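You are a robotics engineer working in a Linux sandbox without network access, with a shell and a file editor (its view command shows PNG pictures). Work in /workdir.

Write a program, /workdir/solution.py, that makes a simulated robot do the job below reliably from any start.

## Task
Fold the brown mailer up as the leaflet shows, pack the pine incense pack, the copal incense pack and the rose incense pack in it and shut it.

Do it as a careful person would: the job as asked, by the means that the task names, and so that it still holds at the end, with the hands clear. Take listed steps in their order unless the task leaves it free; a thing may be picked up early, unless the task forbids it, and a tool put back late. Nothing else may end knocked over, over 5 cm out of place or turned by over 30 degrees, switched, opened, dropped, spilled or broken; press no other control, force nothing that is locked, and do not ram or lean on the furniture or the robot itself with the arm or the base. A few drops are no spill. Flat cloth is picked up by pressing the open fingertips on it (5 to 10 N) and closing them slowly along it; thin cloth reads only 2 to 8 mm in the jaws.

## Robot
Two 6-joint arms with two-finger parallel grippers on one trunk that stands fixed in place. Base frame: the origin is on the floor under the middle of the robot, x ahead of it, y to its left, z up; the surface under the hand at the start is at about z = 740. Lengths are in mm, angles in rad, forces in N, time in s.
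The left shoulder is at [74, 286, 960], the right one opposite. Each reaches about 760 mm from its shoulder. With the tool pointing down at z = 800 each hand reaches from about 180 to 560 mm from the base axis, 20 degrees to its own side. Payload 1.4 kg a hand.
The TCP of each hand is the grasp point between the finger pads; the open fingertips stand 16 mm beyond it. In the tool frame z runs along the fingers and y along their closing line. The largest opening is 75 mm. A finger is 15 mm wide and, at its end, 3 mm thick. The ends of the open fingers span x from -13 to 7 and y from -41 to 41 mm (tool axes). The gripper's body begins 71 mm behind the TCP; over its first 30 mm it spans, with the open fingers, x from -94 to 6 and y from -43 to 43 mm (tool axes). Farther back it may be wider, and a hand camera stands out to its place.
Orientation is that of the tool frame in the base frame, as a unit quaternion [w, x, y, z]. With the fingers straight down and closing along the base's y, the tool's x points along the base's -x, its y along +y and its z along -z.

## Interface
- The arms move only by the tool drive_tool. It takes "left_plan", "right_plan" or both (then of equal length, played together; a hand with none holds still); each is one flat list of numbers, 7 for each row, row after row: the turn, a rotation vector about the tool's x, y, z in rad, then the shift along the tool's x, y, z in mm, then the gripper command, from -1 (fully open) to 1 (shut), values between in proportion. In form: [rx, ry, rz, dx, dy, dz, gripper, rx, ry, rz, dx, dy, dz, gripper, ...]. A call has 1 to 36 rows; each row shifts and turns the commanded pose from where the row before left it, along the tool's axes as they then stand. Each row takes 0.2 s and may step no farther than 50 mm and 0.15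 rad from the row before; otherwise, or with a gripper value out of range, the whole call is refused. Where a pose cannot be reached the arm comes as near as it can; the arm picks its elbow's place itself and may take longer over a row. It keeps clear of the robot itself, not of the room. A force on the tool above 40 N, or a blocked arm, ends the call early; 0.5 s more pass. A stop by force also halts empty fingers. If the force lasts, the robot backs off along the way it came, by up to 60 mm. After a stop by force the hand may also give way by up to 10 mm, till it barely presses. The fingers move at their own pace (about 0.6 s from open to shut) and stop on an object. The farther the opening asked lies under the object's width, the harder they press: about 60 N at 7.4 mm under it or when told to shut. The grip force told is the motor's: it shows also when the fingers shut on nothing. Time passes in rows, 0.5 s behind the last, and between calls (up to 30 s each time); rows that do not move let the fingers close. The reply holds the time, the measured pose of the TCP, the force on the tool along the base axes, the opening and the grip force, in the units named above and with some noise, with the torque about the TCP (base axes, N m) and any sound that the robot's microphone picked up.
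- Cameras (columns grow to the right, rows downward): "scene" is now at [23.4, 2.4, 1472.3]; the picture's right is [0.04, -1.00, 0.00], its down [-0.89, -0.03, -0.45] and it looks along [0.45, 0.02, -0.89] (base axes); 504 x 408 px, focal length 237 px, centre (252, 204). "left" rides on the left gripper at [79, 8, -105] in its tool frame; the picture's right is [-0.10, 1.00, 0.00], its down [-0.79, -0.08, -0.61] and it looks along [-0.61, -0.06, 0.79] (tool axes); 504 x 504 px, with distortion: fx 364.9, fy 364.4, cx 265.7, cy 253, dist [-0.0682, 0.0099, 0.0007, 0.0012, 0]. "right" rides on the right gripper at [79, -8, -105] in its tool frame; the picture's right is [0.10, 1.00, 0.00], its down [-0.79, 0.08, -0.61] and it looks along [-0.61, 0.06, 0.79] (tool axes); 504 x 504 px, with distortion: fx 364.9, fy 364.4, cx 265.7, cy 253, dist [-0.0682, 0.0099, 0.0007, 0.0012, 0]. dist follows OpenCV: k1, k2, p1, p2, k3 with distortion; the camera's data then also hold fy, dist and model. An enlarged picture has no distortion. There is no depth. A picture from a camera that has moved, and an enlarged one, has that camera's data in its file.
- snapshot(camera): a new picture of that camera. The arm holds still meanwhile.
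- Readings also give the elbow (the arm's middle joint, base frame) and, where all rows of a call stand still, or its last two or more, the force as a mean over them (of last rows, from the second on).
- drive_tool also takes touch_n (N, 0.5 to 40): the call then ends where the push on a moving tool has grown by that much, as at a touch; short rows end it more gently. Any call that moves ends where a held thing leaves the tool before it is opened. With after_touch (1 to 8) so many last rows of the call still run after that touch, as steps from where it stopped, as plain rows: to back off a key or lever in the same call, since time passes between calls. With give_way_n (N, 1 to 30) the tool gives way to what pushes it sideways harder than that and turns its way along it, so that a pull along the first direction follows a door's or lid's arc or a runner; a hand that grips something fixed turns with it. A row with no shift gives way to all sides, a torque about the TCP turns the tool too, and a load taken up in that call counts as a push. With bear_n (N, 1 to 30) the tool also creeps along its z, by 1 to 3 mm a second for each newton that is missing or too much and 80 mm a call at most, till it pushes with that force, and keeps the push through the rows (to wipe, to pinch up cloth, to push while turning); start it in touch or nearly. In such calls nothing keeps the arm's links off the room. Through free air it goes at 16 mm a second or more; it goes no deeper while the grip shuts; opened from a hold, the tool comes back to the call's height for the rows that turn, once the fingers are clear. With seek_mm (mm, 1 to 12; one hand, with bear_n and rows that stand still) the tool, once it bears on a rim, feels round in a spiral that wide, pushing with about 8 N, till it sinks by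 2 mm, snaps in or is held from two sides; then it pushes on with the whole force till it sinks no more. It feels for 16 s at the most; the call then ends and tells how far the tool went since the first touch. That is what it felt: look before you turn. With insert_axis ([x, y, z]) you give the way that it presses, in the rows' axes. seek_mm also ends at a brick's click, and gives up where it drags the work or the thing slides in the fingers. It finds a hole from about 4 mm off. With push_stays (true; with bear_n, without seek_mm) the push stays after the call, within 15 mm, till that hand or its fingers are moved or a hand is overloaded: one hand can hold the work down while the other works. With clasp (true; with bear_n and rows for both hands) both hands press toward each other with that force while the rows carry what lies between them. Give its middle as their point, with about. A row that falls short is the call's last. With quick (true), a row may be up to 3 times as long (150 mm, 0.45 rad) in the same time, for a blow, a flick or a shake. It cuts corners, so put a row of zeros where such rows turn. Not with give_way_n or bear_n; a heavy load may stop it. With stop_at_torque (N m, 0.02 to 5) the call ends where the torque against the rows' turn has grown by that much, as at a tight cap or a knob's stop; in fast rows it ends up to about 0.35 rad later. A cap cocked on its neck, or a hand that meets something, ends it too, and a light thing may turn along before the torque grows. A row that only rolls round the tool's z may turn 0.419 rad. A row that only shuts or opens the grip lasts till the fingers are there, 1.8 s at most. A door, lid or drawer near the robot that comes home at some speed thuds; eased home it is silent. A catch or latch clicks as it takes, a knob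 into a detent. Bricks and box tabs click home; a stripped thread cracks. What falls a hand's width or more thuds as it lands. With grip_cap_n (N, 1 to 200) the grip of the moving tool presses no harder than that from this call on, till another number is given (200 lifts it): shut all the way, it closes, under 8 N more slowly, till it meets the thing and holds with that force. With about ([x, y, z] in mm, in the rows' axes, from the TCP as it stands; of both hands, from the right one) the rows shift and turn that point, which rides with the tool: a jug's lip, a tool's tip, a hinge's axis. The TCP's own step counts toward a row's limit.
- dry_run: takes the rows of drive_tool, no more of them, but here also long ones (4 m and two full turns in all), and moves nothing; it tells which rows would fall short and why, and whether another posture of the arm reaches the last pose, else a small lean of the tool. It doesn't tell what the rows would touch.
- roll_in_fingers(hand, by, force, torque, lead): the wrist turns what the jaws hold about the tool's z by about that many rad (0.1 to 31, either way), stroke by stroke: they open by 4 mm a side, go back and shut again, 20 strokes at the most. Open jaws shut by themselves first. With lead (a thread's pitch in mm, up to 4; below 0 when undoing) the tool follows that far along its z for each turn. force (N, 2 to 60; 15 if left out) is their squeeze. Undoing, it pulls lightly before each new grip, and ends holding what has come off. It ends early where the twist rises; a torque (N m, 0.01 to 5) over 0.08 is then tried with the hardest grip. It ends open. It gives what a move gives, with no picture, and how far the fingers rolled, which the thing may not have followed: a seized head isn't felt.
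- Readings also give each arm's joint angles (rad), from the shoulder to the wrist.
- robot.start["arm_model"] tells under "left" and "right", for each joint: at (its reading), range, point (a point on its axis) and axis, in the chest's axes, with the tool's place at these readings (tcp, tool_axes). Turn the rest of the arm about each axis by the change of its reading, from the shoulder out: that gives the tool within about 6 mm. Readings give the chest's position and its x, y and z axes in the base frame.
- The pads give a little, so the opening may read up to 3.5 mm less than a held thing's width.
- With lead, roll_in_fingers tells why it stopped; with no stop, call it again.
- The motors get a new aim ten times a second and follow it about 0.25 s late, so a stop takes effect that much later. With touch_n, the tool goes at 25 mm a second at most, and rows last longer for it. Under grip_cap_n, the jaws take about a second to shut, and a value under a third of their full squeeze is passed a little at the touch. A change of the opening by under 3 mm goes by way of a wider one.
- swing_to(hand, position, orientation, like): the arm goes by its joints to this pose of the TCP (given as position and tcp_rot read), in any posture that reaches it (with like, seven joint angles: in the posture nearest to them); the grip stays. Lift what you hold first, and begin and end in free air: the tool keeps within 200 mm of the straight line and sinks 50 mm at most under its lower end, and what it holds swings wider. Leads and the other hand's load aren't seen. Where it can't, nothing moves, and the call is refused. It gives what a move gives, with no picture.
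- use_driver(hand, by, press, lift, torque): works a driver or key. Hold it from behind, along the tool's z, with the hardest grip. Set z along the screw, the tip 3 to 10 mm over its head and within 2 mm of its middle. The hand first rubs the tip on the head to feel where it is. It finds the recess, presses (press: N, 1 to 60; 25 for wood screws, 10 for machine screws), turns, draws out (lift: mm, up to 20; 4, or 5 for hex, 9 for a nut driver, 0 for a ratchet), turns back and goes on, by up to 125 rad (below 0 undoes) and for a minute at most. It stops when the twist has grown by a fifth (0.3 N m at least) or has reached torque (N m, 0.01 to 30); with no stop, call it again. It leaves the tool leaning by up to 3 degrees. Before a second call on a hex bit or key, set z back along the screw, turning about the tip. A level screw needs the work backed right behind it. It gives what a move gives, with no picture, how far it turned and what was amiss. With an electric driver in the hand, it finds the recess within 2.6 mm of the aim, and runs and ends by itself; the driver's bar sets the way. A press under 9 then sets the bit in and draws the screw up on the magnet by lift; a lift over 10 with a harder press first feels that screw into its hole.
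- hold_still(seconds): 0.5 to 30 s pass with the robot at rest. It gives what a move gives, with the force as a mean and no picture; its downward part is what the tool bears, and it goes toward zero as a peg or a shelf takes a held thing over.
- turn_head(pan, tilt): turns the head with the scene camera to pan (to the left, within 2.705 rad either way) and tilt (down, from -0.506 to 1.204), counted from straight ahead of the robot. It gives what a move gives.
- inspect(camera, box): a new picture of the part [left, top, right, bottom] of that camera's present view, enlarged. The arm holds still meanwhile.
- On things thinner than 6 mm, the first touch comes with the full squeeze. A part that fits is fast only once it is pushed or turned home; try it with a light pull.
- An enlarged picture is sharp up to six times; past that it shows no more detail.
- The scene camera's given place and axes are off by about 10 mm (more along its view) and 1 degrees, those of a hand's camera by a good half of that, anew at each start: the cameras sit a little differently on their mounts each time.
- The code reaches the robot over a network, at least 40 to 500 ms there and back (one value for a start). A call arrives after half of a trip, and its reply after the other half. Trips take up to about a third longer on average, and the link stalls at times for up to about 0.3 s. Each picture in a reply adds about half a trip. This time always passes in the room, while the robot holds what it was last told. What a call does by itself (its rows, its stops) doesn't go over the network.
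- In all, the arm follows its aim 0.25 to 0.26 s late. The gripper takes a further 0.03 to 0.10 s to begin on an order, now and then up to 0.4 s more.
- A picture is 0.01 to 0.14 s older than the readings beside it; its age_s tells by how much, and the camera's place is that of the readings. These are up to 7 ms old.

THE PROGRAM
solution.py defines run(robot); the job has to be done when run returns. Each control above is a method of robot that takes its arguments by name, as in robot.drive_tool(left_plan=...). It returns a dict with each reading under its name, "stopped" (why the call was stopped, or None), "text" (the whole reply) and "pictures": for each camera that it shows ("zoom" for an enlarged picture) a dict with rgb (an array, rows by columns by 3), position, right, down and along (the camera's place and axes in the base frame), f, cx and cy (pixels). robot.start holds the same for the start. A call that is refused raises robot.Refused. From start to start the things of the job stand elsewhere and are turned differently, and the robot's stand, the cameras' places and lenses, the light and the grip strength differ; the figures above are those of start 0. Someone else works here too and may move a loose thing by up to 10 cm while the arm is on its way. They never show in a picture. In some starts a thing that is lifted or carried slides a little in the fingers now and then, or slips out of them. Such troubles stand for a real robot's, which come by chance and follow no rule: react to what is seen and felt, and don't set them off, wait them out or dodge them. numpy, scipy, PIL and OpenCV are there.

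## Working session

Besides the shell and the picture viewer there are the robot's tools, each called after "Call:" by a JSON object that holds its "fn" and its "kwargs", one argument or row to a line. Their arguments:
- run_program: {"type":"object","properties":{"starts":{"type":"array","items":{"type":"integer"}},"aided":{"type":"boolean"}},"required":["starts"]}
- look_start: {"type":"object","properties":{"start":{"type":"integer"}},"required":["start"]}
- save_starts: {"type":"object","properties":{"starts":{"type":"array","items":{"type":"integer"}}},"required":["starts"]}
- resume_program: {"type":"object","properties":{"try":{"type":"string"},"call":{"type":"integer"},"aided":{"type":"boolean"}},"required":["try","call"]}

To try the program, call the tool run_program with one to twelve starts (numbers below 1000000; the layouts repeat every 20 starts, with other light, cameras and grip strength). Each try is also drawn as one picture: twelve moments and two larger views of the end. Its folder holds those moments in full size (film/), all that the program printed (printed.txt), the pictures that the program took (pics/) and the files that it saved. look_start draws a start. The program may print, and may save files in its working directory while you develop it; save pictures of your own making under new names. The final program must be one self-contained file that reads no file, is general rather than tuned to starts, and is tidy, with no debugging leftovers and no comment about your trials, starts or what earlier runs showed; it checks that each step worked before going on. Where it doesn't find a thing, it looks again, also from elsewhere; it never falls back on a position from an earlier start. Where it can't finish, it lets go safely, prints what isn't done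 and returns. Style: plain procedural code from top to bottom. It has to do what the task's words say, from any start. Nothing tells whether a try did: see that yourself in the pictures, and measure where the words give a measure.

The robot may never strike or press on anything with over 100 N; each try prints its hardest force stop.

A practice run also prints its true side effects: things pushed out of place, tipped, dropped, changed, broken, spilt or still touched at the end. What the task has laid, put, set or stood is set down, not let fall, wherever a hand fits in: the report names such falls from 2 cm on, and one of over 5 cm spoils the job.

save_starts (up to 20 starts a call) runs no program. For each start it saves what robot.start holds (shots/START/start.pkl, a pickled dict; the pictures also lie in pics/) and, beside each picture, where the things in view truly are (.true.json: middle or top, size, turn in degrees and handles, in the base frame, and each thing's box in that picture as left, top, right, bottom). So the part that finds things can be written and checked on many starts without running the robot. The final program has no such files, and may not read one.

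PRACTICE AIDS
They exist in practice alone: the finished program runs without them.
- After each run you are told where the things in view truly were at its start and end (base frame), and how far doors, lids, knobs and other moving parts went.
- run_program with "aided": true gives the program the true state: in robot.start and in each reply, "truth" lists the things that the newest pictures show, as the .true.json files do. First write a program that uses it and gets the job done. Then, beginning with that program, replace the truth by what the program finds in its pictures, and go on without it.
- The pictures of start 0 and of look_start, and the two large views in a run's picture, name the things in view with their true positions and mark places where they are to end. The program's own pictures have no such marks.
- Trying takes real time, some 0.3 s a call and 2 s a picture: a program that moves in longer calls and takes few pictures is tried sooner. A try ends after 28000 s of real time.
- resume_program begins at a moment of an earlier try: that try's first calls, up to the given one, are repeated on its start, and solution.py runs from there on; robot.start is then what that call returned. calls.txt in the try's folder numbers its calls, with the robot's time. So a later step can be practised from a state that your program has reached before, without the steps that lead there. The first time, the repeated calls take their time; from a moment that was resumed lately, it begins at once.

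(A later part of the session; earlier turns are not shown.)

```bash
cd /workdir && cat src/i_shut.py src/a_math.py src/d_cal.py; cat e.py; ./mk.sh e.py; cat fake.py | head -60
```

```text
# ---------------------------------------------------------------- shutting the lid

def press_side(rig, side):
    """Shut fingertips press a side wall's top home again after the ears have lifted it."""
    def goal_at(press):
        return box_goal(rig, mirrored(side, (-8, 108.5, 74)), ry(-14) @ leaning(side, 3, 90, 90), 0.0, vec(0, 0, -press))

    travel(rig, **{side: lifted(goal_at(0), 90)})
    settle(rig, side)
    drive(rig, 70, pause=1, **{side: [goal_at(0), goal_at(26)]})
    DEBUG("   top", tip_in_box(rig, side), live(rig))
    drive(rig, 200, **{side: [goal_at(0), moved(rig, side, goal_at(0), (-10, 10, 30)), moved(rig, side, goal_at(0), (-30, 120, 40))]})


def hold_front(rig, hand):
    """Hold the tray by its front wall with a hand that leans to its own side."""
    def goal_at(inner, gap):
        return box_goal(rig, mirrored(hand, (inner - gap / 2, 40, CARD + 4)), ry(-2) @ leaning(hand, 22, 90, 90), gap)

    travel(rig, **{hand: lifted(goal_at(-36, 26.0), 100)})
    settle(rig, hand)
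    drive(rig, 130, **{hand: [lifted(goal_at(-36, 26.0), 14)]})
    grip(rig, hand, 0.0)
    rig["hold"] = hand, goal_at(-47.5, 0.0), 14
    drive(rig, 100, **{hand: [holding(rig, NO_FORCE)]})


def pushed_forward(rig, angle):
    """The folds as a push on a flap that has turned by this angle takes the play out of the back wall."""
    share = np.clip(angle / 60, 0, 1)
    return dict(rig["folds"], back=rig["folds"]["back"] + share * (88 - rig["folds"]["back"]), lid=rig["folds"]["lid"] + 3 * share)


def fold_wing(rig, side):
    """One fingertip sweeps the wing round; then the jaws pinch it towards the lid, so far that it stays square."""
    rest = rig["folds"][side + " wing"]

    def goal_at(angle, gap=75.0, clear=0.0):
        out = 2.5 + clear + 1.5 * (cos(angle) > 0)
        spot = 172, 102 + 47 * cos(angle) + out * sin(angle), CARD / 2 + 47 * sin(angle) - out * cos(angle) - gap / 2
        tip = on_panel(pushed_forward(rig, angle - rest), "lid", mirrored(side, spot))
        return box_goal(rig, tip, leaning(side, 72, 90, 90), gap)

    start = moved(rig, side, goal_at(min(rest, 80)), (20, 0, 0))
    travel(rig, **{side: moved(rig, side, start, (0, 50, 0))})
    settle(rig, side)
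    drive(rig, 110, **{side: [start]})
    drive(rig, 90, **{side: [goal_at(angle, 75.0, -3) for angle in np.arange(rest, 121, 20)] + [goal_at(135, 52.0)]}); PEEK(rig, 0)
    drive(rig, 50, **{side: [goal_at(148, 34.0), goal_at(165, 16.0)]})
    grip(rig, side, 0.0, 25)
    DEBUG("   wing", in_box(rig["box"], rig["goal"][side][0]) - tip_in_box(rig, side), rig["read"][side + "_opening"], live(rig))
    drive(rig, 140, cap=200, **{side: [goal_at(140, 50.0), goal_at(115), goal_at(90), moved(rig, side, goal_at(90), (0, 90, 0))]})
    rig["folds"][side + " wing"] = 88.0


def fold_tuck(rig, target=104):
    """Take the tuck flap by its side edge and turn it forwards."""
    rest = rig["folds"]["tuck"]

    def goal_at(angle, gap=0.0, out=0):
        R, t = placing(dict(pushed_forward(rig, angle - rest), tuck=angle), "tuck")
        axes = R @ rx(-7 * angle / target) @ rz(63 + 9 * angle / target) @ frame((-1, 0, 0), (0, -1, 0))
        return box_goal(rig, R @ (250, 66, CARD / 2) + t - out * axes[:, 2], axes, gap)

    travel(rig, left=goal_at(rest, 56.0, 110))
    drive(rig, 160, left=[goal_at(rest, 56.0, 55)])
    settle(rig, "left")
    drive(rig, 110, left=[goal_at(rest, 56.0)])
    DEBUG("   tuck", grip(rig, "left", 0.0), live(rig))
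    for angles in np.array_split(np.linspace(rest, target, 9), 3):
        drive(rig, 80, pause=1, left=[goal_at(angle) for angle in angles])
        DEBUG("   tuck", in_box(rig["box"], rig["goal"]["left"][0]) - tip_in_box(rig, "left"), rig["read"]["left_opening"], live(rig))
    after = max(rest, set_after(target - 5))
    drive(rig, 120, left=[goal_at(90), goal_at(70), goal_at(after)])
    grip(rig, "left", 36.0)
    drive(rig, 160, left=[goal_at(after, 36.0, 70)])
    rig["folds"]["tuck"] = after


def cradle_goal(rig, hand, lid, tuck, on_tuck, pitch, press, gap=None):
    """Jaws astride the ridge between lid and tuck flap, one fingertip on each."""
    folds, across = dict(rig["folds"], back=90.0, lid=lid, tuck=tuck), ry(-pitch)[:, 0]
    front = on_panel(folds, "tuck", (210.6 + on_tuck, 0, 0))
    face = panel_directions(folds, "lid")[1]
    gap = gap or (on_panel(folds, "lid", (160, 0, 0)) - front) @ face / (across @ face)
    return box_goal(rig, front + across * gap / 2, ry(-pitch) @ leaning(hand, 0, 90, 90), gap, vec(-0.1, 0, -1) * press)


def lid_goal(rig, hand, lid, pitch, press, gap):
    """Open jaws whose far fingertip bears on the middle of the lid."""
    touch = on_panel(dict(rig["folds"], back=90.0, lid=lid), "lid", (169, 0, 0))
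    return box_goal(rig, touch - ry(-pitch)[:, 0] * gap / 2, ry(-pitch) @ leaning(hand, 0, 90, 90), gap,
                    vec(-0.7 * cos(lid), 0, -1) * press)


# The way down: the folds of lid and tuck flap, the near fingertip's distance from their crease, the hand's lean,
# its push and its opening (0: both fingertips touch).
CRADLE = ((8, 66, 52, 18, 0, 66.0), (14, 82, 53, 12, 1, 66.0), (17, 98, 52, 8, 2, 66.0), (20, 116, 50, 8, 4, 0),
          (27, 119, 50, 13, 6, 0), (36, 120, 50, 17, 6, 0), (45, 120, 49, 21, 6, 0), (53, 119, 46, 24, 7, 0),
          (60, 116, 39, 25, 7, 0))


def lower_lid(rig):
    """One hand's jaws bend the tuck flap in and bring the lid down, so that the flap goes in behind the front wall.

    The other hand guides the wing that stands farther out past its side wall."""
    guide = min(SIDE, key=lambda side: rig["folds"][side + " wing"])
    hand = OTHER[guide]

    def beside(out):
        return box_goal(rig, mirrored(guide, (14, out, 93)), leaning(guide, 68, 100, 90), 0.0)

    start = cradle_goal(rig, hand, 0, 34, 50, 22, 0, 66.0)
    travel(rig, **{hand: lifted(start, 240), guide: beside(150)})
    drive(rig, 120, **{hand: [start], guide: [beside(125)]})
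    settle(rig, hand, guide)
    for step, out in zip(CRADLE, (116, 104, 97, 97, 99, 125, 150, 170, 190)):
        drive(rig, 60, **{hand: [cradle_goal(rig, hand, *step)], guide: [beside(out)]})
        DEBUG("   cradle", step[:2], tip_in_box(rig, hand) - in_box(rig["box"], rig["goal"][hand][0]), rig["read"][hand + "_opening"], live(rig))
    for step in ((63, 6, 6, 46.0), (70, -4, 6, 75.0), (84, -6, 9, 75.0), (90, -6, 16, 75.0)):
        drive(rig, 60, **{hand: [lid_goal(rig, hand, *step)]})
        DEBUG("   lid", step[0], tip_in_box(rig, hand) - in_box(rig["box"], rig["goal"][hand][0]), live(rig))
    drive(rig, 100, **{hand: [lifted(rig["goal"][hand], 130)]}); PEEK(rig, 0)
    rig["folds"].update(lid=88.0, tuck=90.0)
"""Fold a roll-end mailer with two arms, pack three incense packs in it and shut it."""
import re

import cv2
import numpy as np
from scipy.ndimage import map_coordinates
from scipy.optimize import least_squares
from scipy.spatial.transform import Rotation

# ---------------------------------------------------------------- geometry (mm, degrees)

TABLE = 740.0
SIDE = {"left": 1, "right": -1}
OTHER = {"left": "right", "right": "left"}
DOWN = np.diag([-1.0, 1.0, -1.0])
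TIP = np.array([0.0, 0.0, 16.0])


def vec(*x):
    return np.array(x, float)


def unit(v):
    v = np.asarray(v, float)
    return v / np.linalg.norm(v, axis=-1, keepdims=True)


def rot(w):
    return cv2.Rodrigues(np.asarray(w, float))[0]


def rotvec(R):
    return Rotation.from_matrix(R).as_rotvec()


def turn(axis, degrees):
    return rot(unit(axis) * np.radians(degrees))


def rx(degrees):
    return turn((1, 0, 0), degrees)


def ry(degrees):
    return turn((0, 1, 0), degrees)


def rz(degrees):
    return turn((0, 0, 1), degrees)


def cos(degrees):
    return np.cos(np.radians(degrees))


def sin(degrees):
    return np.sin(np.radians(degrees))


def frame(z, x):
    """Tool axes with the fingers along z and the camera side towards x."""
    z = unit(z)
    x = unit(np.asarray(x, float) - z * (z @ x))
    return np.c_[x, np.cross(z, x), z]


# ---------------------------------------------------------------- arm kinematics

JOINT_POINT = np.array([[0, 0, 0], [20, 0, 0], [20, 0, 264], [-40, 0, 509], [-79.5, 0, 583], [-40, 0, 583]])
JOINT_AXIS = np.array([[0, 0, 1], [0, 1, 0], [0, 1, 0], [0, 1, 0], [1, 0, 0], [0, 0, 1]], float)
JOINT_LOW = vec(-2.58, -1.535, 0.035, -1.535, -1.535, -2.059)
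JOINT_HIGH = vec(2.58, 2.059, 3.054, 1.535, 1.535, 2.059)
LINK_MASS = ((1, (20, 0, 132), 1.5), (2, (-35, 0, 385), 1.0), (3, (-60, 0, 560), 0.5),
             (4, (-45, 0, 590), 0.4), (5, (-40, 0, 660), 0.7))
WRIST_TO_TCP = vec(44, 0, 166.25)


def shoulder(hand):
    return vec(60, 300 * SIDE[hand], 960)


def joints_for(hand, p, R):
    """Joint angles (zero: arm straight up) for a TCP pose; beyond reach, the stretched arm."""
    w = p - R @ WRIST_TO_TCP - shoulder(hand)
    swing = np.arctan2(w[1], w[0])
    local = rot((0, 0, -swing)) @ R
    yaw = -np.arcsin(np.clip(local[1, 2], -1, 1))
    pitch = (np.arctan2(local[0, 2], local[2, 2]) + 0.5) % (2 * np.pi) - 0.5
    rest = (rot((0, pitch, 0)) @ rot((yaw, 0, 0))).T @ local
    x = np.hypot(w[0], w[1]) - 20 - 74 * np.sin(pitch)
    z = w[2] - 74 * np.cos(pitch)
    upper, fore = 264, np.hypot(60, 245)
    bend = np.arccos(np.clip((x * x + z * z - upper ** 2 - fore ** 2) / (2 * upper * fore), -1, 1))
    lift = np.arctan2(x, z) - np.arctan2(fore * np.sin(bend), upper + fore * np.cos(bend))
    elbow = bend + np.arctan2(60, 245)
    return vec(swing, lift, elbow, pitch - lift - elbow, yaw, np.arctan2(rest[1, 0], rest[0, 0]))


def reach_margin(hand, p, R):
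    """How far (rad) the nearest joint is from its end; the stretched elbow counts as an end."""
    q = joints_for(hand, p, R)
    return min((q - JOINT_LOW).min(), (JOINT_HIGH - q).min(), q[2] - 0.45)


# Balls (centre in tool axes from the fingertips, radius) that stand for the hand behind its fingers.
HAND_BALLS = np.array([(x, y, -102, 17) for x in (-8, -80) for y in (-30, 30)]
                      + [(85, 0, -129, 22), (-44, 0, -150, 32), (-44, 0, -185, 45)], float)


def room_margin(tip, R):
    """How far the hand is from the table and from the robot's own plate, which overhangs the table."""
    x, _, z = (tip + HAND_BALLS[:, :3] @ R.T).T
    return (np.minimum(np.maximum(x - 162, z - 852), z - TABLE) - HAND_BALLS[:, 3]).min()


def links_at(hand, q):
    R, t, links = np.eye(3), shoulder(hand), []
    for point, axis, angle in zip(JOINT_POINT, JOINT_AXIS, q):
        step = rot(axis * angle)
        t = t + R @ (point - step @ point)
        R = R @ step
        links.append((R, t))
    return links


def tool_at(hand, q):
    R, t = links_at(hand, q)[-1]
    return t + R @ (JOINT_POINT[5] + WRIST_TO_TCP), R


def weight_torques(hand, q):
    links = links_at(hand, q)
    points = np.array([t + R @ p for (R, t), p in zip(links, JOINT_POINT)])
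    axes = np.array([R @ a for (R, _), a in zip(links, JOINT_AXIS)])
    torque = np.zeros(6)
    for k, centre, mass in LINK_MASS:
        arm = links[k][1] + links[k][0] @ centre - points[:k + 1]
        torque[:k + 1] += 9.81e-3 * mass * (arm[:, 0] * axes[:k + 1, 1] - arm[:, 1] * axes[:k + 1, 0])
    return torque

# ---------------------------------------------------------------- finding the blank, calibrating on it

def find_blank(rig):
    """The flat blank's place; the head camera's own pose is corrected on it."""
    _, box = search_blank(view_of(rig["robot"].snapshot(camera="scene")["pictures"]["scene"]))
    rig["scene"] = np.zeros(6)
    wide = look_down(rig, in_room(box, (70, 0, 0)), 330)
    box, _ = fit_blank(wide, box, (20, 12, 8))
    views = [wide] + [look_down(rig, in_room(box, at), 150) for at in ((0, 150, 0), (0, -150, 0), (170, 0, 0))]
    x = np.zeros(6)
    for reach in (14, 7, 3, 3):
        edges = [outline_edges(shifted(view, x), box, reach) for view in views]
        x = least_squares(lambda x: np.concatenate([edge_misses(shifted(v, x), box, e) for v, e in zip(views, edges)]),
                          x, loss="cauchy", f_scale=reach / 6, x_scale=[0.01] * 3 + [3] * 3).x
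    rig["scene"] = x
    return box


def calibration_poses(hand, box, count):
    """Varied hand poses whose camera looks at the blank, in an order that is quick to go through."""
    rng, poses = np.random.default_rng(0), []
    for _ in range(20000):
        R = rot(rng.uniform(-1, 1, 3) * (0.8, 0.8, 0)) @ rz(rng.uniform(-110, 110)) @ DOWN
        tip = vec(rng.uniform(240, 470), box[1] / 2 + SIDE[hand] * rng.uniform(-120, 240), TABLE + rng.uniform(60, 130))
        camera, sight = tip + R @ (79, 0, -121), R @ unit((-0.45, 0, 0.89))
        if sight[2] > -0.65 or camera[2] < TABLE + 180 or (tip + R @ (-94, 0, -87))[0] > 540:
            continue
        spot = in_box(box, camera + sight * (TABLE - camera[2]) / sight[2])
        if np.hypot(spot[0] - 40, spot[1]) < 130 and room_margin(tip, R) > 35 and reach_margin(hand, tip - R @ TIP, R) > 0.15:
            poses.append((tip, R, 75.0, NO_FORCE))
        if len(poses) == count:
            break
    order = [park_pose(hand)]
    while poses:
        order.append(poses.pop(int(np.argmin([rows_needed(order[-1], pose, 220) for pose in poses]))))
    return order[1:]


def calibrate(rig, hand, box):
    """Measure an arm's errors by looking at the blank from many poses."""
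    sightings, cal = [], np.zeros(22)
    rig["cal"][hand] = cal
    restart_from_here(rig, hand, 75.0)
    for pose in calibration_poses(hand, box, 13):
        travel(rig, pause=1, **{hand: pose})
        read = view_of(rig["robot"].snapshot(camera=hand)["pictures"][hand])
        view = true_view(hand, cal, read)
        found = fit_camera(view, box, len(sightings) < 4)
        if found:
            sightings.append((read, *sighting(view, box, found[1], found[0])))
            if len(sightings) in (1, 2, 4, 7):
                cal, _ = fit_arm(hand, cal, sightings)
    travel(rig, **{hand: park_pose(hand)})
    if len(sightings) < 7:
        return False
    rig["cal"][hand], misses = fit_arm(hand, cal, sightings, fingertip_pixels([s[0] for s in sightings]))
    rig["goal"][hand] = (*tip_pose(rig, hand), 75.0, NO_FORCE)
    DEBUG(hand, len(sightings), "rms %.2f" % misses.std(), np.degrees(rig["cal"][hand][:6]), misses[-4:])
    return misses.std() < 2.5


def centre_on_arms(rig):
    """Shift the room's axes so that the robot stands where it says it does."""
    shift = (rig["cal"]["left"][13:15] + rig["cal"]["right"][13:15]) / 2
    rig["box"][:2] -= shift
    rig["scene"][3:5] -= shift
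    for hand in SIDE:
        rig["cal"][hand][13:15] -= shift
        restart_from_here(rig, hand, 75.0)


def survey(rig):
    """Find the blank and calibrate both arms; again if the blank has been moved meanwhile."""
    travel(rig, **{hand: park_pose(hand) for hand in SIDE})
    for _ in range(3):
        box = find_blank(rig)
        done = all(calibrate(rig, hand, box) for hand in SIDE)
        again, matches = fit_blank(look_down(rig, in_room(box, (70, 0, 0)), 330), box, (6, 3))
        DEBUG("box", box, again, matches, rig["read"]["time"])
        if done and matches > 100 and abs(again - box).max() < 1.5:
            rig["box"] = box
            return centre_on_arms(rig)
    raise Failed("the blank could not be measured")
def main(robot):
    rig = cached(robot)
    do_job(rig)
"""Offline run of solution.py against a perfect robot: reports reach, arm-arm, room and panel clearance."""
import sys, numpy as np, runpy, clr, cv2
from scipy.spatial.transform import Rotation
G = runpy.run_path('solution.py'); g = G['run'].__globals__
def capsules(hand, gap):
    s = clr.SIDE[hand]; h = gap / 2; L = []
    for k in (-1, 1):
        L += [('fs', 6, (2, k*(h+2), 14), (-2, k*(h+10), -55), 4), ('fb', 6, (-3, k*(h+2), 14), (-70, k*(h+10), -62), 4), ('rail', 6, (-44+k*34, -28, -86), (-44+k*34, 28, -86), 12)]
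    L += [('motor', 6, (-44, 0, -105), (-44, 0, -150), 28), ('stalk', 6, (-10, 0, -135), (80, 8*s, -115), 5), ('cam', 6, (80, 8*s, -115), (80, 8*s, -115), 20),
          ('j5', 3, (-40, 0, 583), (-110, 0, 583), 41), ('l4', 3, (-80, 0, 583), (-40, 0, 509), 30), ('j4', 2, (-40, -12, 509), (-40, 12, 509), 42), ('fore', 2, (-40, 0, 509), (-40, 0, 310), 35),
          ('upper', 1, (20, 0, 0), (20, 0, 264), 35)]
    return L
def cloud(hand, p, R, gap):
    P, r, N = [], [], []
    for d in np.arange(10, 88, 7.):
        th = np.interp(d, [0, 30, 65, 87], [2.5, 6.5, 25, 29])
        for x in np.linspace(6, -(6 + .84 * d), int(3 + d / 8)):
            for y in (gap / 2, gap / 2 + th):
                for k in (-1, 1): P.append((x, k * y, 16 - d)); r.append(0); N.append('finger%d' % d)
    for x in np.linspace(-90, 2, 9):
        for y in np.linspace(-39, 39, 8):
            for z in (-75, -97): P.append((x, y, z)); r.append(4); N.append('rail')
    P = list(np.array(P) @ R.T + p); C = [c for c in capsules(hand, gap) if c[0] not in ('fs', 'fb', 'rail', 'upper')]
    A, B, rr = clr.world(hand, p, R, C)
    for a, b, q, c in zip(A, B, rr, C):
        for t in np.linspace(0, 1, 6): P.append(a + (b - a) * t); r.append(q); N.append(c[0])
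    return np.array(P), np.array(r), N
SIGNED = []
def panel_dist(P, folds, name):
    R, t = g['placing'](folds, name); L = (P - t) @ R; O = np.array(g['PANELS'][name][3], float); a = O; b = np.roll(O, -1, 0); d = b - a
    rel = L[:, None, :2] - a; s = np.clip((rel * d).sum(-1) / (d * d).sum(-1), 0, 1); e = np.linalg.norm(rel - s[..., None] * d, axis=-1).min(1)
    cross = ((a[:, 1] > L[:, None, 1]) != (b[:, 1] > L[:, None, 1])) & (L[:, None, 0] < a[:, 0] + (L[:, None, 1] - a[:, 1]) * d[:, 0] / (d[:, 1] + 1e-12))
    e[cross.sum(1) % 2 == 1] = 0
    d = np.hypot(e, L[:, 2] - 1.5) - 1.5
    return np.where((e == 0) & (L[:, 2] < 1.5), L[:, 2] - 3, d) if name in SIGNED else d
def check(pose, gap, box=None, folds=None):
    W = {h: clr.world(h, *pose[h], capsules(h, gap[h])) for h in pose}; o = {}
    if len(W) == 2:
        a, b = W['left'], W['right']; d = clr.segdist(a[0], a[1], b[0], b[1]) - a[2][:, None] - b[2][None]
        i, j = np.unravel_index(d.argmin(), d.shape); N = [c[0] for c in capsules('left', 0)]
        o['arms'] = (d.min(), N[i] + '-' + N[j])
    for h in pose:
        q = clr.joints_for(h, *pose[h]); m = np.minimum(q - clr.JOINT_LOW, clr.JOINT_HIGH - q); m[2] = min(m[2], q[2] - 0.3)
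        o[h[0] + 'reach'] = (np.degrees(m.min()), 'J%d' % (m.argmin() + 1))
        P, r, N = cloud(h, *pose[h], gap[h])
        d = np.maximum(P[:, 0] - 160, P[:, 2] - 850) - r; o[h[0] + 'plate'] = (d.min(), N[d.argmin()])
        d = np.maximum(P[:, 1] + 400, P[:, 2] - 782) - r; o[h[0] + 'rack'] = (d.min(), N[d.argmin()])
        body = np.array([n[:6] != 'finger' or int(n[6:]) > 40 for n in N])
        d = np.where(body, P[:, 2] - 740 - r, 99); o[h[0] + 'table'] = (d.min(), N[d.argmin()])
        if folds is not None:
            Pb = g['in_box'](box, P); best = (99, '')
            for name in g['PANELS']:
                if name == 'floor': continue
                d = np.where(body, panel_dist(Pb, folds, name) - r, 99)
                if d.min() < best[0]: best = (d.min(), N[d.argmin()] + '/' + name)
            o[h[0] + 'panel'] = best
    return o
LIM = dict(rrack=12, arms=8, lreach=6, rreach=6, lplate=10, rplate=10, ltable=18, rtable=18, lpanel=4, rpanel=4)
class Fake:
    class Refused(Exception): pass
```

Call:
{"fn": "run_program", "kwargs": {
  "starts": [3,1,12,17,5,7],
  "aided": true
}}

```text
start 3: the program ran to its end; ended at 186 s after 101 calls; force stops 1, the hardest at 43 N; side effects: order mailer is still touched; order mailer left front ear is still touched; order mailer front is still touched; picture: runs/069_start3/film.png
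truly, at the start (base frame, mm): brown mailer middle [362.0, -10.0, 741.0], turned -93.0 degrees; pine incense pack middle [450.0, 313.0, 748.0], turned -72.0 degrees; brown mailer inside top [366.0, -10.0, 743.0], turned -93.0 degrees; copal incense pack middle [530.0, -226.0, 748.0], turned -79.0 degrees; rose incense pack middle [392.0, -311.0, 748.0], turned -89.0 degrees; brown mailer right inner wall middle [352.0, -236.0, 741.0], turned to -0.0 degrees (shut 90.0, open 0.0); brown mailer right wall top middle [353.0, -198.0, 741.0], turned to -0.0 degrees (shut 90.0, open 0.0); brown mailer right outer wall middle [355.0, -159.0, 741.0], turned to -0.0 degrees (shut 90.0, open 0.0); brown mailer right back ear middle [437.0, -145.0, 741.0], turned to 0.0 degrees (shut 90.0, open 0.0); brown mailer right front ear middle [275.0, -137.0, 741.0], turned to -0.0 degrees (shut 90.0, open 0.0); brown mailer right lid wing middle [519.0, -145.0, 741.0], turned to 0.0 degrees (shut 90.0, open 0.0); mould wall middle [377.0, -455.0, 763.0], turned -90.0 degrees; blue t-shirt middle [489.0, 640.0, 742.0], its own corners (two of the hem, then the upper outer ends) [[229.0, 822.0, 742.0], [229.0, 458.0, 743.0], [616.0, 365.0, 743.0], [616.0, 915.0, 743.0]], the middle of its top edge [713.0, 640.0, 742.0], 100% lying open; mould wall middle [346.0, -455.0, 763.0], turned -90.0 degrees; mould wall middle [408.0, -455.0, 763.0], turned -90.0 degrees; mould wall middle [315.0, -455.0, 763.0], turned -90.0 degrees
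truly, at the end (base frame, mm): brown mailer middle [309.0, 74.0, 741.0], turned -44.0 degrees; pine incense pack middle [273.0, 394.0, 748.0], turned -61.0 degrees; brown mailer inside top [312.0, 77.0, 743.0], turned -44.0 degrees; copal incense pack middle [610.0, -245.0, 748.0], turned -82.0 degrees; rose incense pack middle [392.0, -311.0, 748.0], turned -89.0 degrees; brown mailer back wall middle [360.0, 126.0, 767.0], turned to 44.8 degrees (shut 90.0, open 0.0); brown mailer right front ear middle [357.0, -63.0, 771.0], turned to 0.1 degrees (shut 90.0, open 0.0); brown mailer front wall middle [263.0, 27.0, 772.0], turned to 59.1 degrees (shut 90.0, open 0.0); brown mailer left back ear middle [265.0, 217.0, 765.0], turned to -0.0 degrees (shut 90.0, open 0.0); brown mailer left outer wall middle [202.0, 178.0, 742.0], turned to 0.1 degrees (shut 90.0, open 0.0); brown mailer left front ear middle [167.0, 114.0, 767.0], turned to -18.4 degrees (shut 90.0, open 0.0); brown mailer right outer wall middle [416.0, -30.0, 742.0], turned to 0.1 degrees (shut 90.0, open 0.0); brown mailer lid middle [400.0, 168.0, 824.0], turned to -0.1 degrees (shut 90.0, open 0.0); brown mailer right wall top middle [444.0, -57.0, 742.0], turned to -0.1 degrees (shut 90.0, open 0.0); brown mailer left wall top middle [174.0, 205.0, 742.0], turned to -0.1 degrees (shut 90.0, open 0.0); brown mailer left lid wing middle [308.0, 256.0, 823.0], turned to -0.6 degrees (shut 90.0, open 0.0)
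truly, parts that move: brown mailer right inner wall turns from 90 (shut) to 0 (open) degrees: -0 at the start, -0 to -0 on the way, 0 at the end; brown mailer right wall top turns from 90 (shut) to 0 (open) degrees: -0 at the start, -0.1 to -0 on the way, -0.1 at the end; brown mailer right outer wall turns from 90 (shut) to 0 (open) degrees: -0 at the start, -0 to 0.5 on the way, 0.1 at the end; brown mailer right back ear turns from 90 (shut) to 0 (open) degrees: 0 at the start, 0 to 0.2 on the way, 0.2 at the end; brown mailer right front ear turns from 90 (shut) to 0 (open) degrees: -0 at the start, -0 to 0.1 on the way, 0.1 at the end; brown mailer right lid wing turns from 90 (shut) to 0 (open) degrees: 0 at the start, 0 to 0.1 on the way, 0 at the end; brown mailer left inner wall turns from 90 (shut) to 0 (open) degrees: -0 at the start, -0 to -0 on the way, -0 at the end; brown mailer left wall top turns from 90 (shut) to 0 (open) degrees: -0 at the start, -0.1 to -0 on the way, -0.1 at the end
EXC Failed('too many stops') [('raising the front wall', 167.0)] ['do_job:1838', 'fold_tray:1776', 'repeat:1704', 'attempt:1688', 'ALARM:1938']

start 1: the program ran to its end; ended at 229 s after 116 calls; force stops 3, the hardest at 40 N; side effects: none; picture: runs/069_start1/film.png
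truly, at the start (base frame, mm): brown mailer middle [293.0, 69.0, 741.0], turned -98.0 degrees; pine incense pack middle [364.0, 391.0, 748.0], turned -75.0 degrees; brown mailer inside top [297.0, 69.0, 743.0], turned -98.0 degrees; copal incense pack middle [475.0, -159.0, 748.0], turned -84.0 degrees; rose incense pack middle [424.0, -254.0, 748.0], turned 80.0 degrees; brown mailer right back ear middle [355.0, -72.0, 741.0], turned to 0.0 degrees (shut 90.0, open 0.0); brown mailer right outer wall middle [272.0, -78.0, 741.0], turned to -0.0 degrees (shut 90.0, open 0.0); brown mailer right wall top middle [266.0, -116.0, 741.0], turned to -0.0 degrees (shut 90.0, open 0.0); brown mailer left outer wall middle [315.0, 217.0, 741.0], turned to -0.0 degrees (shut 90.0, open 0.0); brown mailer right inner wall middle [261.0, -154.0, 741.0], turned to -0.0 degrees (shut 90.0, open 0.0); brown mailer left back ear middle [393.0, 187.0, 741.0], turned to 0.0 degrees (shut 90.0, open 0.0); brown mailer back wall middle [376.0, 58.0, 741.0], turned to -0.0 degrees (shut 90.0, open 0.0); brown mailer left front ear middle [232.0, 211.0, 741.0], turned to -0.0 degrees (shut 90.0, open 0.0); brown mailer right lid wing middle [437.0, -81.0, 741.0], turned to 0.0 degrees (shut 90.0, open 0.0); brown mailer front wall middle [211.0, 81.0, 741.0], turned to -0.0 degrees (shut 90.0, open 0.0); brown mailer left wall top middle [320.0, 255.0, 741.0], turned to -0.0 degrees (shut 90.0, open 0.0)
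truly, at the end (base frame, mm): brown mailer middle [310.0, 91.0, 741.0], turned -39.0 degrees; pine incense pack middle [302.0, 457.0, 748.0], turned -76.0 degrees; brown mailer inside top [313.0, 95.0, 743.0], turned -39.0 degrees; copal incense pack middle [524.0, -173.0, 748.0], turned -60.0 degrees; rose incense pack middle [564.0, -224.0, 748.0], turned 119.0 degrees; brown mailer left back ear middle [253.0, 229.0, 766.0], turned to 0.0 degrees (shut 90.0, open 0.0); brown mailer back wall middle [356.0, 147.0, 768.0], turned to 47.2 degrees (shut 90.0, open 0.0); brown mailer left outer wall middle [195.0, 185.0, 742.0], turned to 0.1 degrees (shut 90.0, open 0.0); brown mailer left wall top middle [164.0, 210.0, 742.0], turned to -0.0 degrees (shut 90.0, open 0.0); brown mailer front wall middle [259.0, 28.0, 749.0], turned to 12.9 degrees (shut 90.0, open 0.0); brown mailer left lid wing middle [291.0, 270.0, 826.0], turned to 0.1 degrees (shut 90.0, open 0.0); brown mailer lid middle [390.0, 190.0, 827.0], turned to -0.1 degrees (shut 90.0, open 0.0); brown mailer left inner wall middle [135.0, 234.0, 742.0], turned to -0.0 degrees (shut 90.0, open 0.0); mould wall middle [327.0, -405.0, 763.0], turned -90.0 degrees; mould wall middle [358.0, -405.0, 763.0], turned -90.0 degrees; mould wall middle [296.0, -405.0, 763.0], turned -90.0 degrees
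truly, parts that move: brown mailer right back ear turns from 90 (shut) to 0 (open) degrees: 0 at the start, 0 to 0.2 on the way, 0.2 at the end; brown mailer right outer wall turns from 90 (shut) to 0 (open) degrees: -0 at the start, -0 to 0.4 on the way, 0.1 at the end; brown mailer right wall top turns from 90 (shut) to 0 (open) degrees: -0 at the start, -0 to -0 on the way, -0 at the end; brown mailer left outer wall turns from 90 (shut) to 0 (open) degrees: -0 at the start, -0 to 0.1 on the way, 0.1 at the end; brown mailer right inner wall turns from 90 (shut) to 0 (open) degrees: -0 at the start, -0 to -0 on the way, -0 at the end; brown mailer left back ear turns from 90 (shut) to 0 (open) degrees: 0 at the start, 0 to 0.1 on the way, 0 at the end; brown mailer back wall turns from 90 (shut) to 0 (open) degrees: -0 at the start, -0.4 to 107.9 on the way, 47.2 at the end; brown mailer left front ear turns from 90 (shut) to 0 (open) degrees: -0 at the start, -0 to 0.1 on the way, 0.1 at the end
EXC Failed('too many stops') [('raising the front wall', 220.4)] ['do_job:1838', 'fold_tray:1776', 'repeat:1704', 'attempt:1688', 'ALARM:1938']

start 12: the program ran to its end; ended at 140 s after 74 calls; force stops 1, the hardest at 40 N; side effects: order mailer is still touched; order mailer front is still touched; picture: runs/069_start12/film.png
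truly, at the start (base frame, mm): brown mailer middle [238.0, -99.0, 741.0], turned -86.0 degrees; pine incense pack middle [351.0, 266.0, 748.0], turned -86.0 degrees; brown mailer inside top [242.0, -99.0, 743.0], turned -86.0 degrees; copal incense pack middle [463.0, -284.0, 748.0], turned -71.0 degrees; rose incense pack middle [450.0, -368.0, 748.0], turned -91.0 degrees; brown mailer left back ear middle [309.0, 38.0, 741.0], turned to 0.0 degrees (shut 90.0, open 0.0); brown mailer left outer wall middle [227.0, 50.0, 741.0], turned to -0.0 degrees (shut 90.0, open 0.0); brown mailer left wall top middle [224.0, 88.0, 741.0], turned to -0.0 degrees (shut 90.0, open 0.0); brown mailer left inner wall middle [221.0, 126.0, 741.0], turned to -0.0 degrees (shut 90.0, open 0.0); brown mailer left lid wing middle [391.0, 41.0, 741.0], turned to 0.0 degrees (shut 90.0, open 0.0); brown mailer back wall middle [321.0, -93.0, 741.0], turned to -0.0 degrees (shut 90.0, open 0.0); brown mailer lid middle [402.0, -87.0, 741.0], turned to -0.0 degrees (shut 90.0, open 0.0); brown mailer front wall middle [155.0, -105.0, 741.0], turned to -0.0 degrees (shut 90.0, open 0.0); brown mailer right inner wall middle [255.0, -324.0, 741.0], turned to -0.0 degrees (shut 90.0, open 0.0); brown mailer right wall top middle [252.0, -286.0, 741.0], turned to -0.0 degrees (shut 90.0, open 0.0); brown mailer right back ear middle [329.0, -223.0, 741.0], turned to 0.0 degrees (shut 90.0, open 0.0)
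truly, at the end (base frame, mm): brown mailer middle [308.0, -35.0, 742.0], turned -49.0 degrees; pine incense pack middle [234.0, 295.0, 748.0], turned -61.0 degrees; brown mailer inside top [311.0, -32.0, 743.0], turned -49.0 degrees; copal incense pack middle [511.0, -309.0, 748.0], turned -59.0 degrees; rose incense pack middle [539.0, -371.0, 748.0], turned -75.0 degrees; brown mailer front wall middle [245.0, -90.0, 741.0], turned to 0.0 degrees (shut 90.0, open 0.0); brown mailer right front ear middle [333.0, -187.0, 742.0], turned to 1.2 degrees (shut 90.0, open 0.0); brown mailer right outer wall middle [406.0, -147.0, 742.0], turned to 0.0 degrees (shut 90.0, open 0.0); brown mailer right wall top middle [432.0, -176.0, 742.0], turned to 0.2 degrees (shut 90.0, open 0.0); brown mailer right back ear middle [455.0, -80.0, 742.0], turned to 0.0 degrees (shut 90.0, open 0.0); brown mailer back wall middle [370.0, 20.0, 742.0], turned to -0.0 degrees (shut 90.0, open 0.0); brown mailer right inner wall middle [456.0, -205.0, 742.0], turned to 0.1 degrees (shut 90.0, open 0.0); brown mailer left front ear middle [160.0, 10.0, 742.0], turned to 0.3 degrees (shut 90.0, open 0.0); brown mailer left outer wall middle [210.0, 77.0, 742.0], turned to 0.0 degrees (shut 90.0, open 0.0); brown mailer left lid wing middle [346.0, 169.0, 742.0], turned to 0.0 degrees (shut 90.0, open 0.0); brown mailer left back ear middle [283.0, 117.0, 742.0], turned to 1.0 degrees (shut 90.0, open 0.0)
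truly, parts that move: brown mailer left back ear turns from 90 (shut) to 0 (open) degrees: 0 at the start, 0 to 1 on the way, 1 at the end; brown mailer left outer wall turns from 90 (shut) to 0 (open) degrees: -0 at the start, -0 to -0 on the way, 0 at the end; brown mailer left wall top turns from 90 (shut) to 0 (open) degrees: -0 at the start, -0 to 0.2 on the way, 0.2 at the end; brown mailer left inner wall turns from 90 (shut) to 0 (open) degrees: -0 at the start, -0 to -0 on the way, 0 at the end; brown mailer left lid wing turns from 90 (shut) to 0 (open) degrees: 0 at the start, 0 to 0.1 on the way, 0 at the end; brown mailer back wall turns from 90 (shut) to 0 (open) degrees: -0 at the start, -0.1 to 0.1 on the way, -0 at the end; brown mailer lid turns from 90 (shut) to 0 (open) degrees: -0 at the start, -0 to 0.2 on the way, 0.2 at the end; brown mailer front wall turns from 90 (shut) to 0 (open) degrees: -0 at the start, -0 to 0.4 on the way, 0 at the end
EXC Failed('too many stops') [('raising the back wall', 128.9)] ['do_job:1838', 'fold_tray:1775', 'repeat:1704', 'attempt:1688', 'ALARM:1938']

start 17: the program ran to its end; ended at 120 s after 62 calls; force stops 0; side effects: none; picture: runs/069_start17/film.png
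truly, at the start (base frame, mm): brown mailer middle [315.0, -191.0, 741.0], turned -76.0 degrees; pine incense pack middle [414.0, 185.0, 748.0], turned -110.0 degrees; brown mailer inside top [318.0, -190.0, 743.0], turned -76.0 degrees; copal incense pack middle [526.0, -356.0, 748.0], turned -90.0 degrees; rose incense pack middle [563.0, -463.0, 748.0], turned 71.0 degrees; brown mailer left inner wall middle [260.0, 28.0, 741.0], turned to -0.0 degrees (shut 90.0, open 0.0); brown mailer left wall top middle [269.0, -9.0, 741.0], turned to -0.0 degrees (shut 90.0, open 0.0); brown mailer left outer wall middle [278.0, -46.0, 741.0], turned to -0.0 degrees (shut 90.0, open 0.0); brown mailer left back ear middle [362.0, -44.0, 741.0], turned to 0.0 degrees (shut 90.0, open 0.0); brown mailer left front ear middle [204.0, -84.0, 741.0], turned to -0.0 degrees (shut 90.0, open 0.0); brown mailer left lid wing middle [442.0, -27.0, 741.0], turned to 0.0 degrees (shut 90.0, open 0.0); brown mailer right front ear middle [267.0, -337.0, 741.0], turned to -0.0 degrees (shut 90.0, open 0.0); brown mailer right outer wall middle [351.0, -335.0, 741.0], turned to -0.0 degrees (shut 90.0, open 0.0); brown mailer right wall top middle [360.0, -373.0, 741.0], turned to -0.0 degrees (shut 90.0, open 0.0); brown mailer right inner wall middle [369.0, -410.0, 741.0], turned to -0.0 degrees (shut 90.0, open 0.0); brown mailer back wall middle [395.0, -171.0, 741.0], turned to -0.0 degrees (shut 90.0, open 0.0)
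truly, at the end (base frame, mm): brown mailer middle [314.0, -42.0, 742.0], turned -45.0 degrees; pine incense pack middle [255.0, 256.0, 748.0], turned -75.0 degrees; brown mailer inside top [316.0, -39.0, 743.0], turned -45.0 degrees; copal incense pack middle [600.0, -372.0, 748.0], turned -59.0 degrees; rose incense pack middle [563.0, -463.0, 748.0], turned 71.0 degrees; brown mailer left lid wing middle [337.0, 164.0, 742.0], turned to 0.9 degrees (shut 90.0, open 0.0); brown mailer right front ear middle [349.0, -191.0, 742.0], turned to 0.3 degrees (shut 90.0, open 0.0); brown mailer right inner wall middle [474.0, -200.0, 742.0], turned to 0.0 degrees (shut 90.0, open 0.0); blue t-shirt middle [489.0, 490.0, 742.0], its own corners (two of the hem, then the upper outer ends) [[229.0, 672.0, 742.0], [229.0, 308.0, 743.0], [616.0, 215.0, 743.0], [616.0, 765.0, 743.0]], the middle of its top edge [713.0, 490.0, 742.0], 100% lying open; brown mailer right wall top middle [447.0, -174.0, 742.0], turned to 0.1 degrees (shut 90.0, open 0.0); brown mailer left back ear middle [278.0, 108.0, 742.0], turned to 0.1 degrees (shut 90.0, open 0.0); mould wall middle [346.0, -605.0, 763.0], turned -90.0 degrees; mould wall middle [315.0, -605.0, 763.0], turned -90.0 degrees; mould wall middle [377.0, -605.0, 763.0], turned -90.0 degrees; mould wall middle [408.0, -605.0, 763.0], turned -90.0 degrees; brown mailer right outer wall middle [420.0, -146.0, 742.0], turned to -0.0 degrees (shut 90.0, open 0.0)
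truly, parts that move: brown mailer left inner wall turns from 90 (shut) to 0 (open) degrees: -0 at the start, -0.2 to -0 on the way, -0.2 at the end; brown mailer left wall top turns from 90 (shut) to 0 (open) degrees: -0 at the start, -0.2 to -0 on the way, -0.2 at the end; brown mailer left outer wall turns from 90 (shut) to 0 (open) degrees: -0 at the start, -0 to 0.2 on the way, 0.2 at the end; brown mailer left back ear turns from 90 (shut) to 0 (open) degrees: 0 at the start, 0 to 0.1 on the way, 0.1 at the end; brown mailer left front ear turns from 90 (shut) to 0 (open) degrees: -0 at the start, -0 to -0 on the way, -0 at the end; brown mailer left lid wing turns from 90 (shut) to 0 (open) degrees: 0 at the start, 0 to 1 on the way, 0.9 at the end; brown mailer right front ear turns from 90 (shut) to 0 (open) degrees: -0 at the start, -0 to 0.3 on the way, 0.3 at the end; brown mailer right outer wall turns from 90 (shut) to 0 (open) degrees: -0 at the start, -0 to -0 on the way, -0 at the end
EXC Failed("sliding the blank into reach didn't succeed") [('sliding the blank into reach', 102.3)] ['do_job:1838', 'fold_tray:1774', 'repeat:1707']

start 5: the program ran to its end; ended at 247 s after 133 calls; force stops 2, the hardest at 41 N; side effects: order mailer is still touched; picture: runs/069_start5/film.png
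truly, at the start (base frame, mm): brown mailer middle [337.0, 71.0, 741.0], turned -64.0 degrees; pine incense pack middle [410.0, 349.0, 748.0], turned -62.0 degrees; brown mailer inside top [340.0, 72.0, 743.0], turned -64.0 degrees; copal incense pack middle [548.0, -174.0, 748.0], turned -74.0 degrees; rose incense pack middle [443.0, -265.0, 748.0], turned -85.0 degrees; brown mailer left back ear middle [353.0, 224.0, 741.0], turned to 0.0 degrees (shut 90.0, open 0.0); brown mailer right front ear middle [320.0, -83.0, 741.0], turned to -0.0 degrees (shut 90.0, open 0.0); brown mailer left outer wall middle [272.0, 205.0, 741.0], turned to -0.0 degrees (shut 90.0, open 0.0); brown mailer left wall top middle [255.0, 240.0, 741.0], turned to -0.0 degrees (shut 90.0, open 0.0); brown mailer right outer wall middle [401.0, -64.0, 741.0], turned to -0.0 degrees (shut 90.0, open 0.0); brown mailer left lid wing middle [428.0, 257.0, 741.0], turned to 0.0 degrees (shut 90.0, open 0.0); brown mailer right wall top middle [418.0, -99.0, 741.0], turned to -0.0 degrees (shut 90.0, open 0.0); brown mailer back wall middle [412.0, 107.0, 741.0], turned to -0.0 degrees (shut 90.0, open 0.0); brown mailer right inner wall middle [435.0, -133.0, 741.0], turned to -0.0 degrees (shut 90.0, open 0.0); brown mailer left inner wall middle [239.0, 274.0, 741.0], turned to -0.0 degrees (shut 90.0, open 0.0); brown mailer left front ear middle [207.0, 153.0, 741.0], turned to -0.0 degrees (shut 90.0, open 0.0)
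truly, at the end (base frame, mm): brown mailer middle [306.0, 65.0, 741.0], turned -38.0 degrees; pine incense pack middle [291.0, 407.0, 748.0], turned -75.0 degrees; brown mailer inside top [309.0, 68.0, 743.0], turned -38.0 degrees; copal incense pack middle [547.0, -188.0, 748.0], turned -59.0 degrees; rose incense pack middle [566.0, -252.0, 748.0], turned -59.0 degrees; brown mailer back wall middle [351.0, 122.0, 767.0], turned to 45.7 degrees (shut 90.0, open 0.0); brown mailer front wall middle [256.0, 1.0, 751.0], turned to 16.0 degrees (shut 90.0, open 0.0); brown mailer left back ear middle [246.0, 201.0, 766.0], turned to 0.3 degrees (shut 90.0, open 0.0); brown mailer left outer wall middle [188.0, 156.0, 742.0], turned to 0.1 degrees (shut 90.0, open 0.0); brown mailer lid middle [385.0, 167.0, 825.0], turned to -0.1 degrees (shut 90.0, open 0.0); brown mailer left lid wing middle [284.0, 244.0, 825.0], turned to 1.0 degrees (shut 90.0, open 0.0); brown mailer right back ear middle [453.0, 41.0, 766.0], turned to 0.2 degrees (shut 90.0, open 0.0); brown mailer right outer wall middle [424.0, -26.0, 742.0], turned to 0.2 degrees (shut 90.0, open 0.0); brown mailer right front ear middle [361.0, -78.0, 751.0], turned to 0.4 degrees (shut 90.0, open 0.0); brown mailer right lid wing middle [486.0, 88.0, 824.0], turned to -0.0 degrees (shut 90.0, open 0.0); mould wall middle [346.0, -455.0, 763.0], turned -90.0 degrees
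truly, parts that move: brown mailer left back ear turns from 90 (shut) to 0 (open) degrees: 0 at the start, 0 to 0.3 on the way, 0.3 at the end; brown mailer right front ear turns from 90 (shut) to 0 (open) degrees: -0 at the start, -0 to 0.4 on the way, 0.4 at the end; brown mailer left outer wall turns from 90 (shut) to 0 (open) degrees: -0 at the start, -0 to 0.4 on the way, 0.1 at the end; brown mailer left wall top turns from 90 (shut) to 0 (open) degrees: -0 at the start, -0.4 to -0 on the way, -0.3 at the end; brown mailer right outer wall turns from 90 (shut) to 0 (open) degrees: -0 at the start, -0 to 0.9 on the way, 0.2 at the end; brown mailer left lid wing turns from 90 (shut) to 0 (open) degrees: 0 at the start, 0 to 1.2 on the way, 1 at the end; brown mailer right wall top turns from 90 (shut) to 0 (open) degrees: -0 at the start, -0 to 0.5 on the way, 0.4 at the end; brown mailer back wall turns from 90 (shut) to 0 (open) degrees: -0 at the start, -0.6 to 107 on the way, 45.7 at the end
EXC Failed('too many stops') [('raising the front wall', 235.6)] ['do_job:1838', 'fold_tray:1776', 'repeat:1704', 'attempt:1688', 'ALARM:1938']

start 7: the program ran to its end; ended at 192 s after 104 calls; force stops 1, the hardest at 42 N; side effects: order mailer is still touched; picture: runs/069_start7/film.png
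truly, at the start (base frame, mm): brown mailer middle [365.0, 4.0, 741.0], turned -93.0 degrees; pine incense pack middle [396.0, 336.0, 748.0], turned -79.0 degrees; brown mailer inside top [369.0, 4.0, 743.0], turned -93.0 degrees; copal incense pack middle [611.0, -210.0, 748.0], turned -64.0 degrees; rose incense pack middle [531.0, -310.0, 748.0], turned 91.0 degrees; mould wall middle [315.0, -455.0, 763.0], turned -90.0 degrees; mould wall middle [346.0, -455.0, 763.0], turned -90.0 degrees; brown mailer left front ear middle [290.0, 138.0, 741.0], turned to -0.0 degrees (shut 90.0, open 0.0); mould wall middle [377.0, -455.0, 763.0], turned -90.0 degrees; brown mailer front wall middle [282.0, 8.0, 741.0], turned to 0.0 degrees (shut 90.0, open 0.0); mould wall middle [408.0, -455.0, 763.0], turned -90.0 degrees; brown mailer left outer wall middle [372.0, 153.0, 741.0], turned to -0.0 degrees (shut 90.0, open 0.0); brown mailer left wall top middle [374.0, 192.0, 741.0], turned to -0.0 degrees (shut 90.0, open 0.0); rammer middle [446.0, -455.0, 771.0], turned -90.0 degrees; parts rack middle [420.0, -455.0, 749.0], turned -90.0 degrees; brown mailer left inner wall middle [375.0, 230.0, 741.0], turned to -0.0 degrees (shut 90.0, open 0.0)
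truly, at the end (base frame, mm): brown mailer middle [312.0, 85.0, 741.0], turned -40.0 degrees; pine incense pack middle [258.0, 393.0, 748.0], turned -59.0 degrees; brown mailer inside top [315.0, 88.0, 743.0], turned -40.0 degrees; copal incense pack middle [611.0, -210.0, 748.0], turned -64.0 degrees; rose incense pack middle [531.0, -310.0, 748.0], turned 91.0 degrees; brown mailer back wall middle [357.0, 139.0, 769.0], turned to 49.7 degrees (shut 90.0, open 0.0); brown mailer front wall middle [260.0, 21.0, 749.0], turned to 13.1 degrees (shut 90.0, open 0.0); brown mailer left back ear middle [256.0, 221.0, 767.0], turned to 0.0 degrees (shut 90.0, open 0.0); brown mailer left outer wall middle [198.0, 179.0, 742.0], turned to 0.0 degrees (shut 90.0, open 0.0); brown mailer lid middle [391.0, 180.0, 831.0], turned to -0.0 degrees (shut 90.0, open 0.0); brown mailer left front ear middle [160.0, 106.0, 749.0], turned to 0.0 degrees (shut 90.0, open 0.0); brown mailer left lid wing middle [292.0, 260.0, 830.0], turned to 0.0 degrees (shut 90.0, open 0.0); brown mailer left wall top middle [168.0, 204.0, 742.0], turned to -0.1 degrees (shut 90.0, open 0.0); brown mailer right back ear middle [458.0, 55.0, 767.0], turned to 0.2 degrees (shut 90.0, open 0.0); brown mailer right outer wall middle [427.0, -10.0, 742.0], turned to 0.2 degrees (shut 90.0, open 0.0); brown mailer right front ear middle [362.0, -61.0, 749.0], turned to 0.1 degrees (shut 90.0, open 0.0)
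truly, parts that move: brown mailer left front ear turns from 90 (shut) to 0 (open) degrees: -0 at the start, -0 to -0 on the way, 0 at the end; brown mailer front wall turns from 90 (shut) to 0 (open) degrees: 0 at the start, 0 to 41.1 on the way, 13.1 at the end; brown mailer left outer wall turns from 90 (shut) to 0 (open) degrees: -0 at the start, -0 to 0.2 on the way, 0 at the end; brown mailer left wall top turns from 90 (shut) to 0 (open) degrees: -0 at the start, -0.1 to -0 on the way, -0.1 at the end; brown mailer left inner wall turns from 90 (shut) to 0 (open) degrees: -0 at the start, -0 to -0 on the way, -0 at the end; brown mailer right inner wall turns from 90 (shut) to 0 (open) degrees: -0 at the start, -0 to -0 on the way, -0 at the end; brown mailer right wall top turns from 90 (shut) to 0 (open) degrees: -0 at the start, -0 to -0 on the way, -0 at the end; brown mailer left back ear turns from 90 (shut) to 0 (open) degrees: 0 at the start, 0 to 0 on the way, 0 at the end
EXC Failed('too many stops') [('raising the front wall', 180.8)] ['do_job:1838', 'fold_tray:1776', 'repeat:1704', 'attempt:1688', 'ALARM:1938']
```

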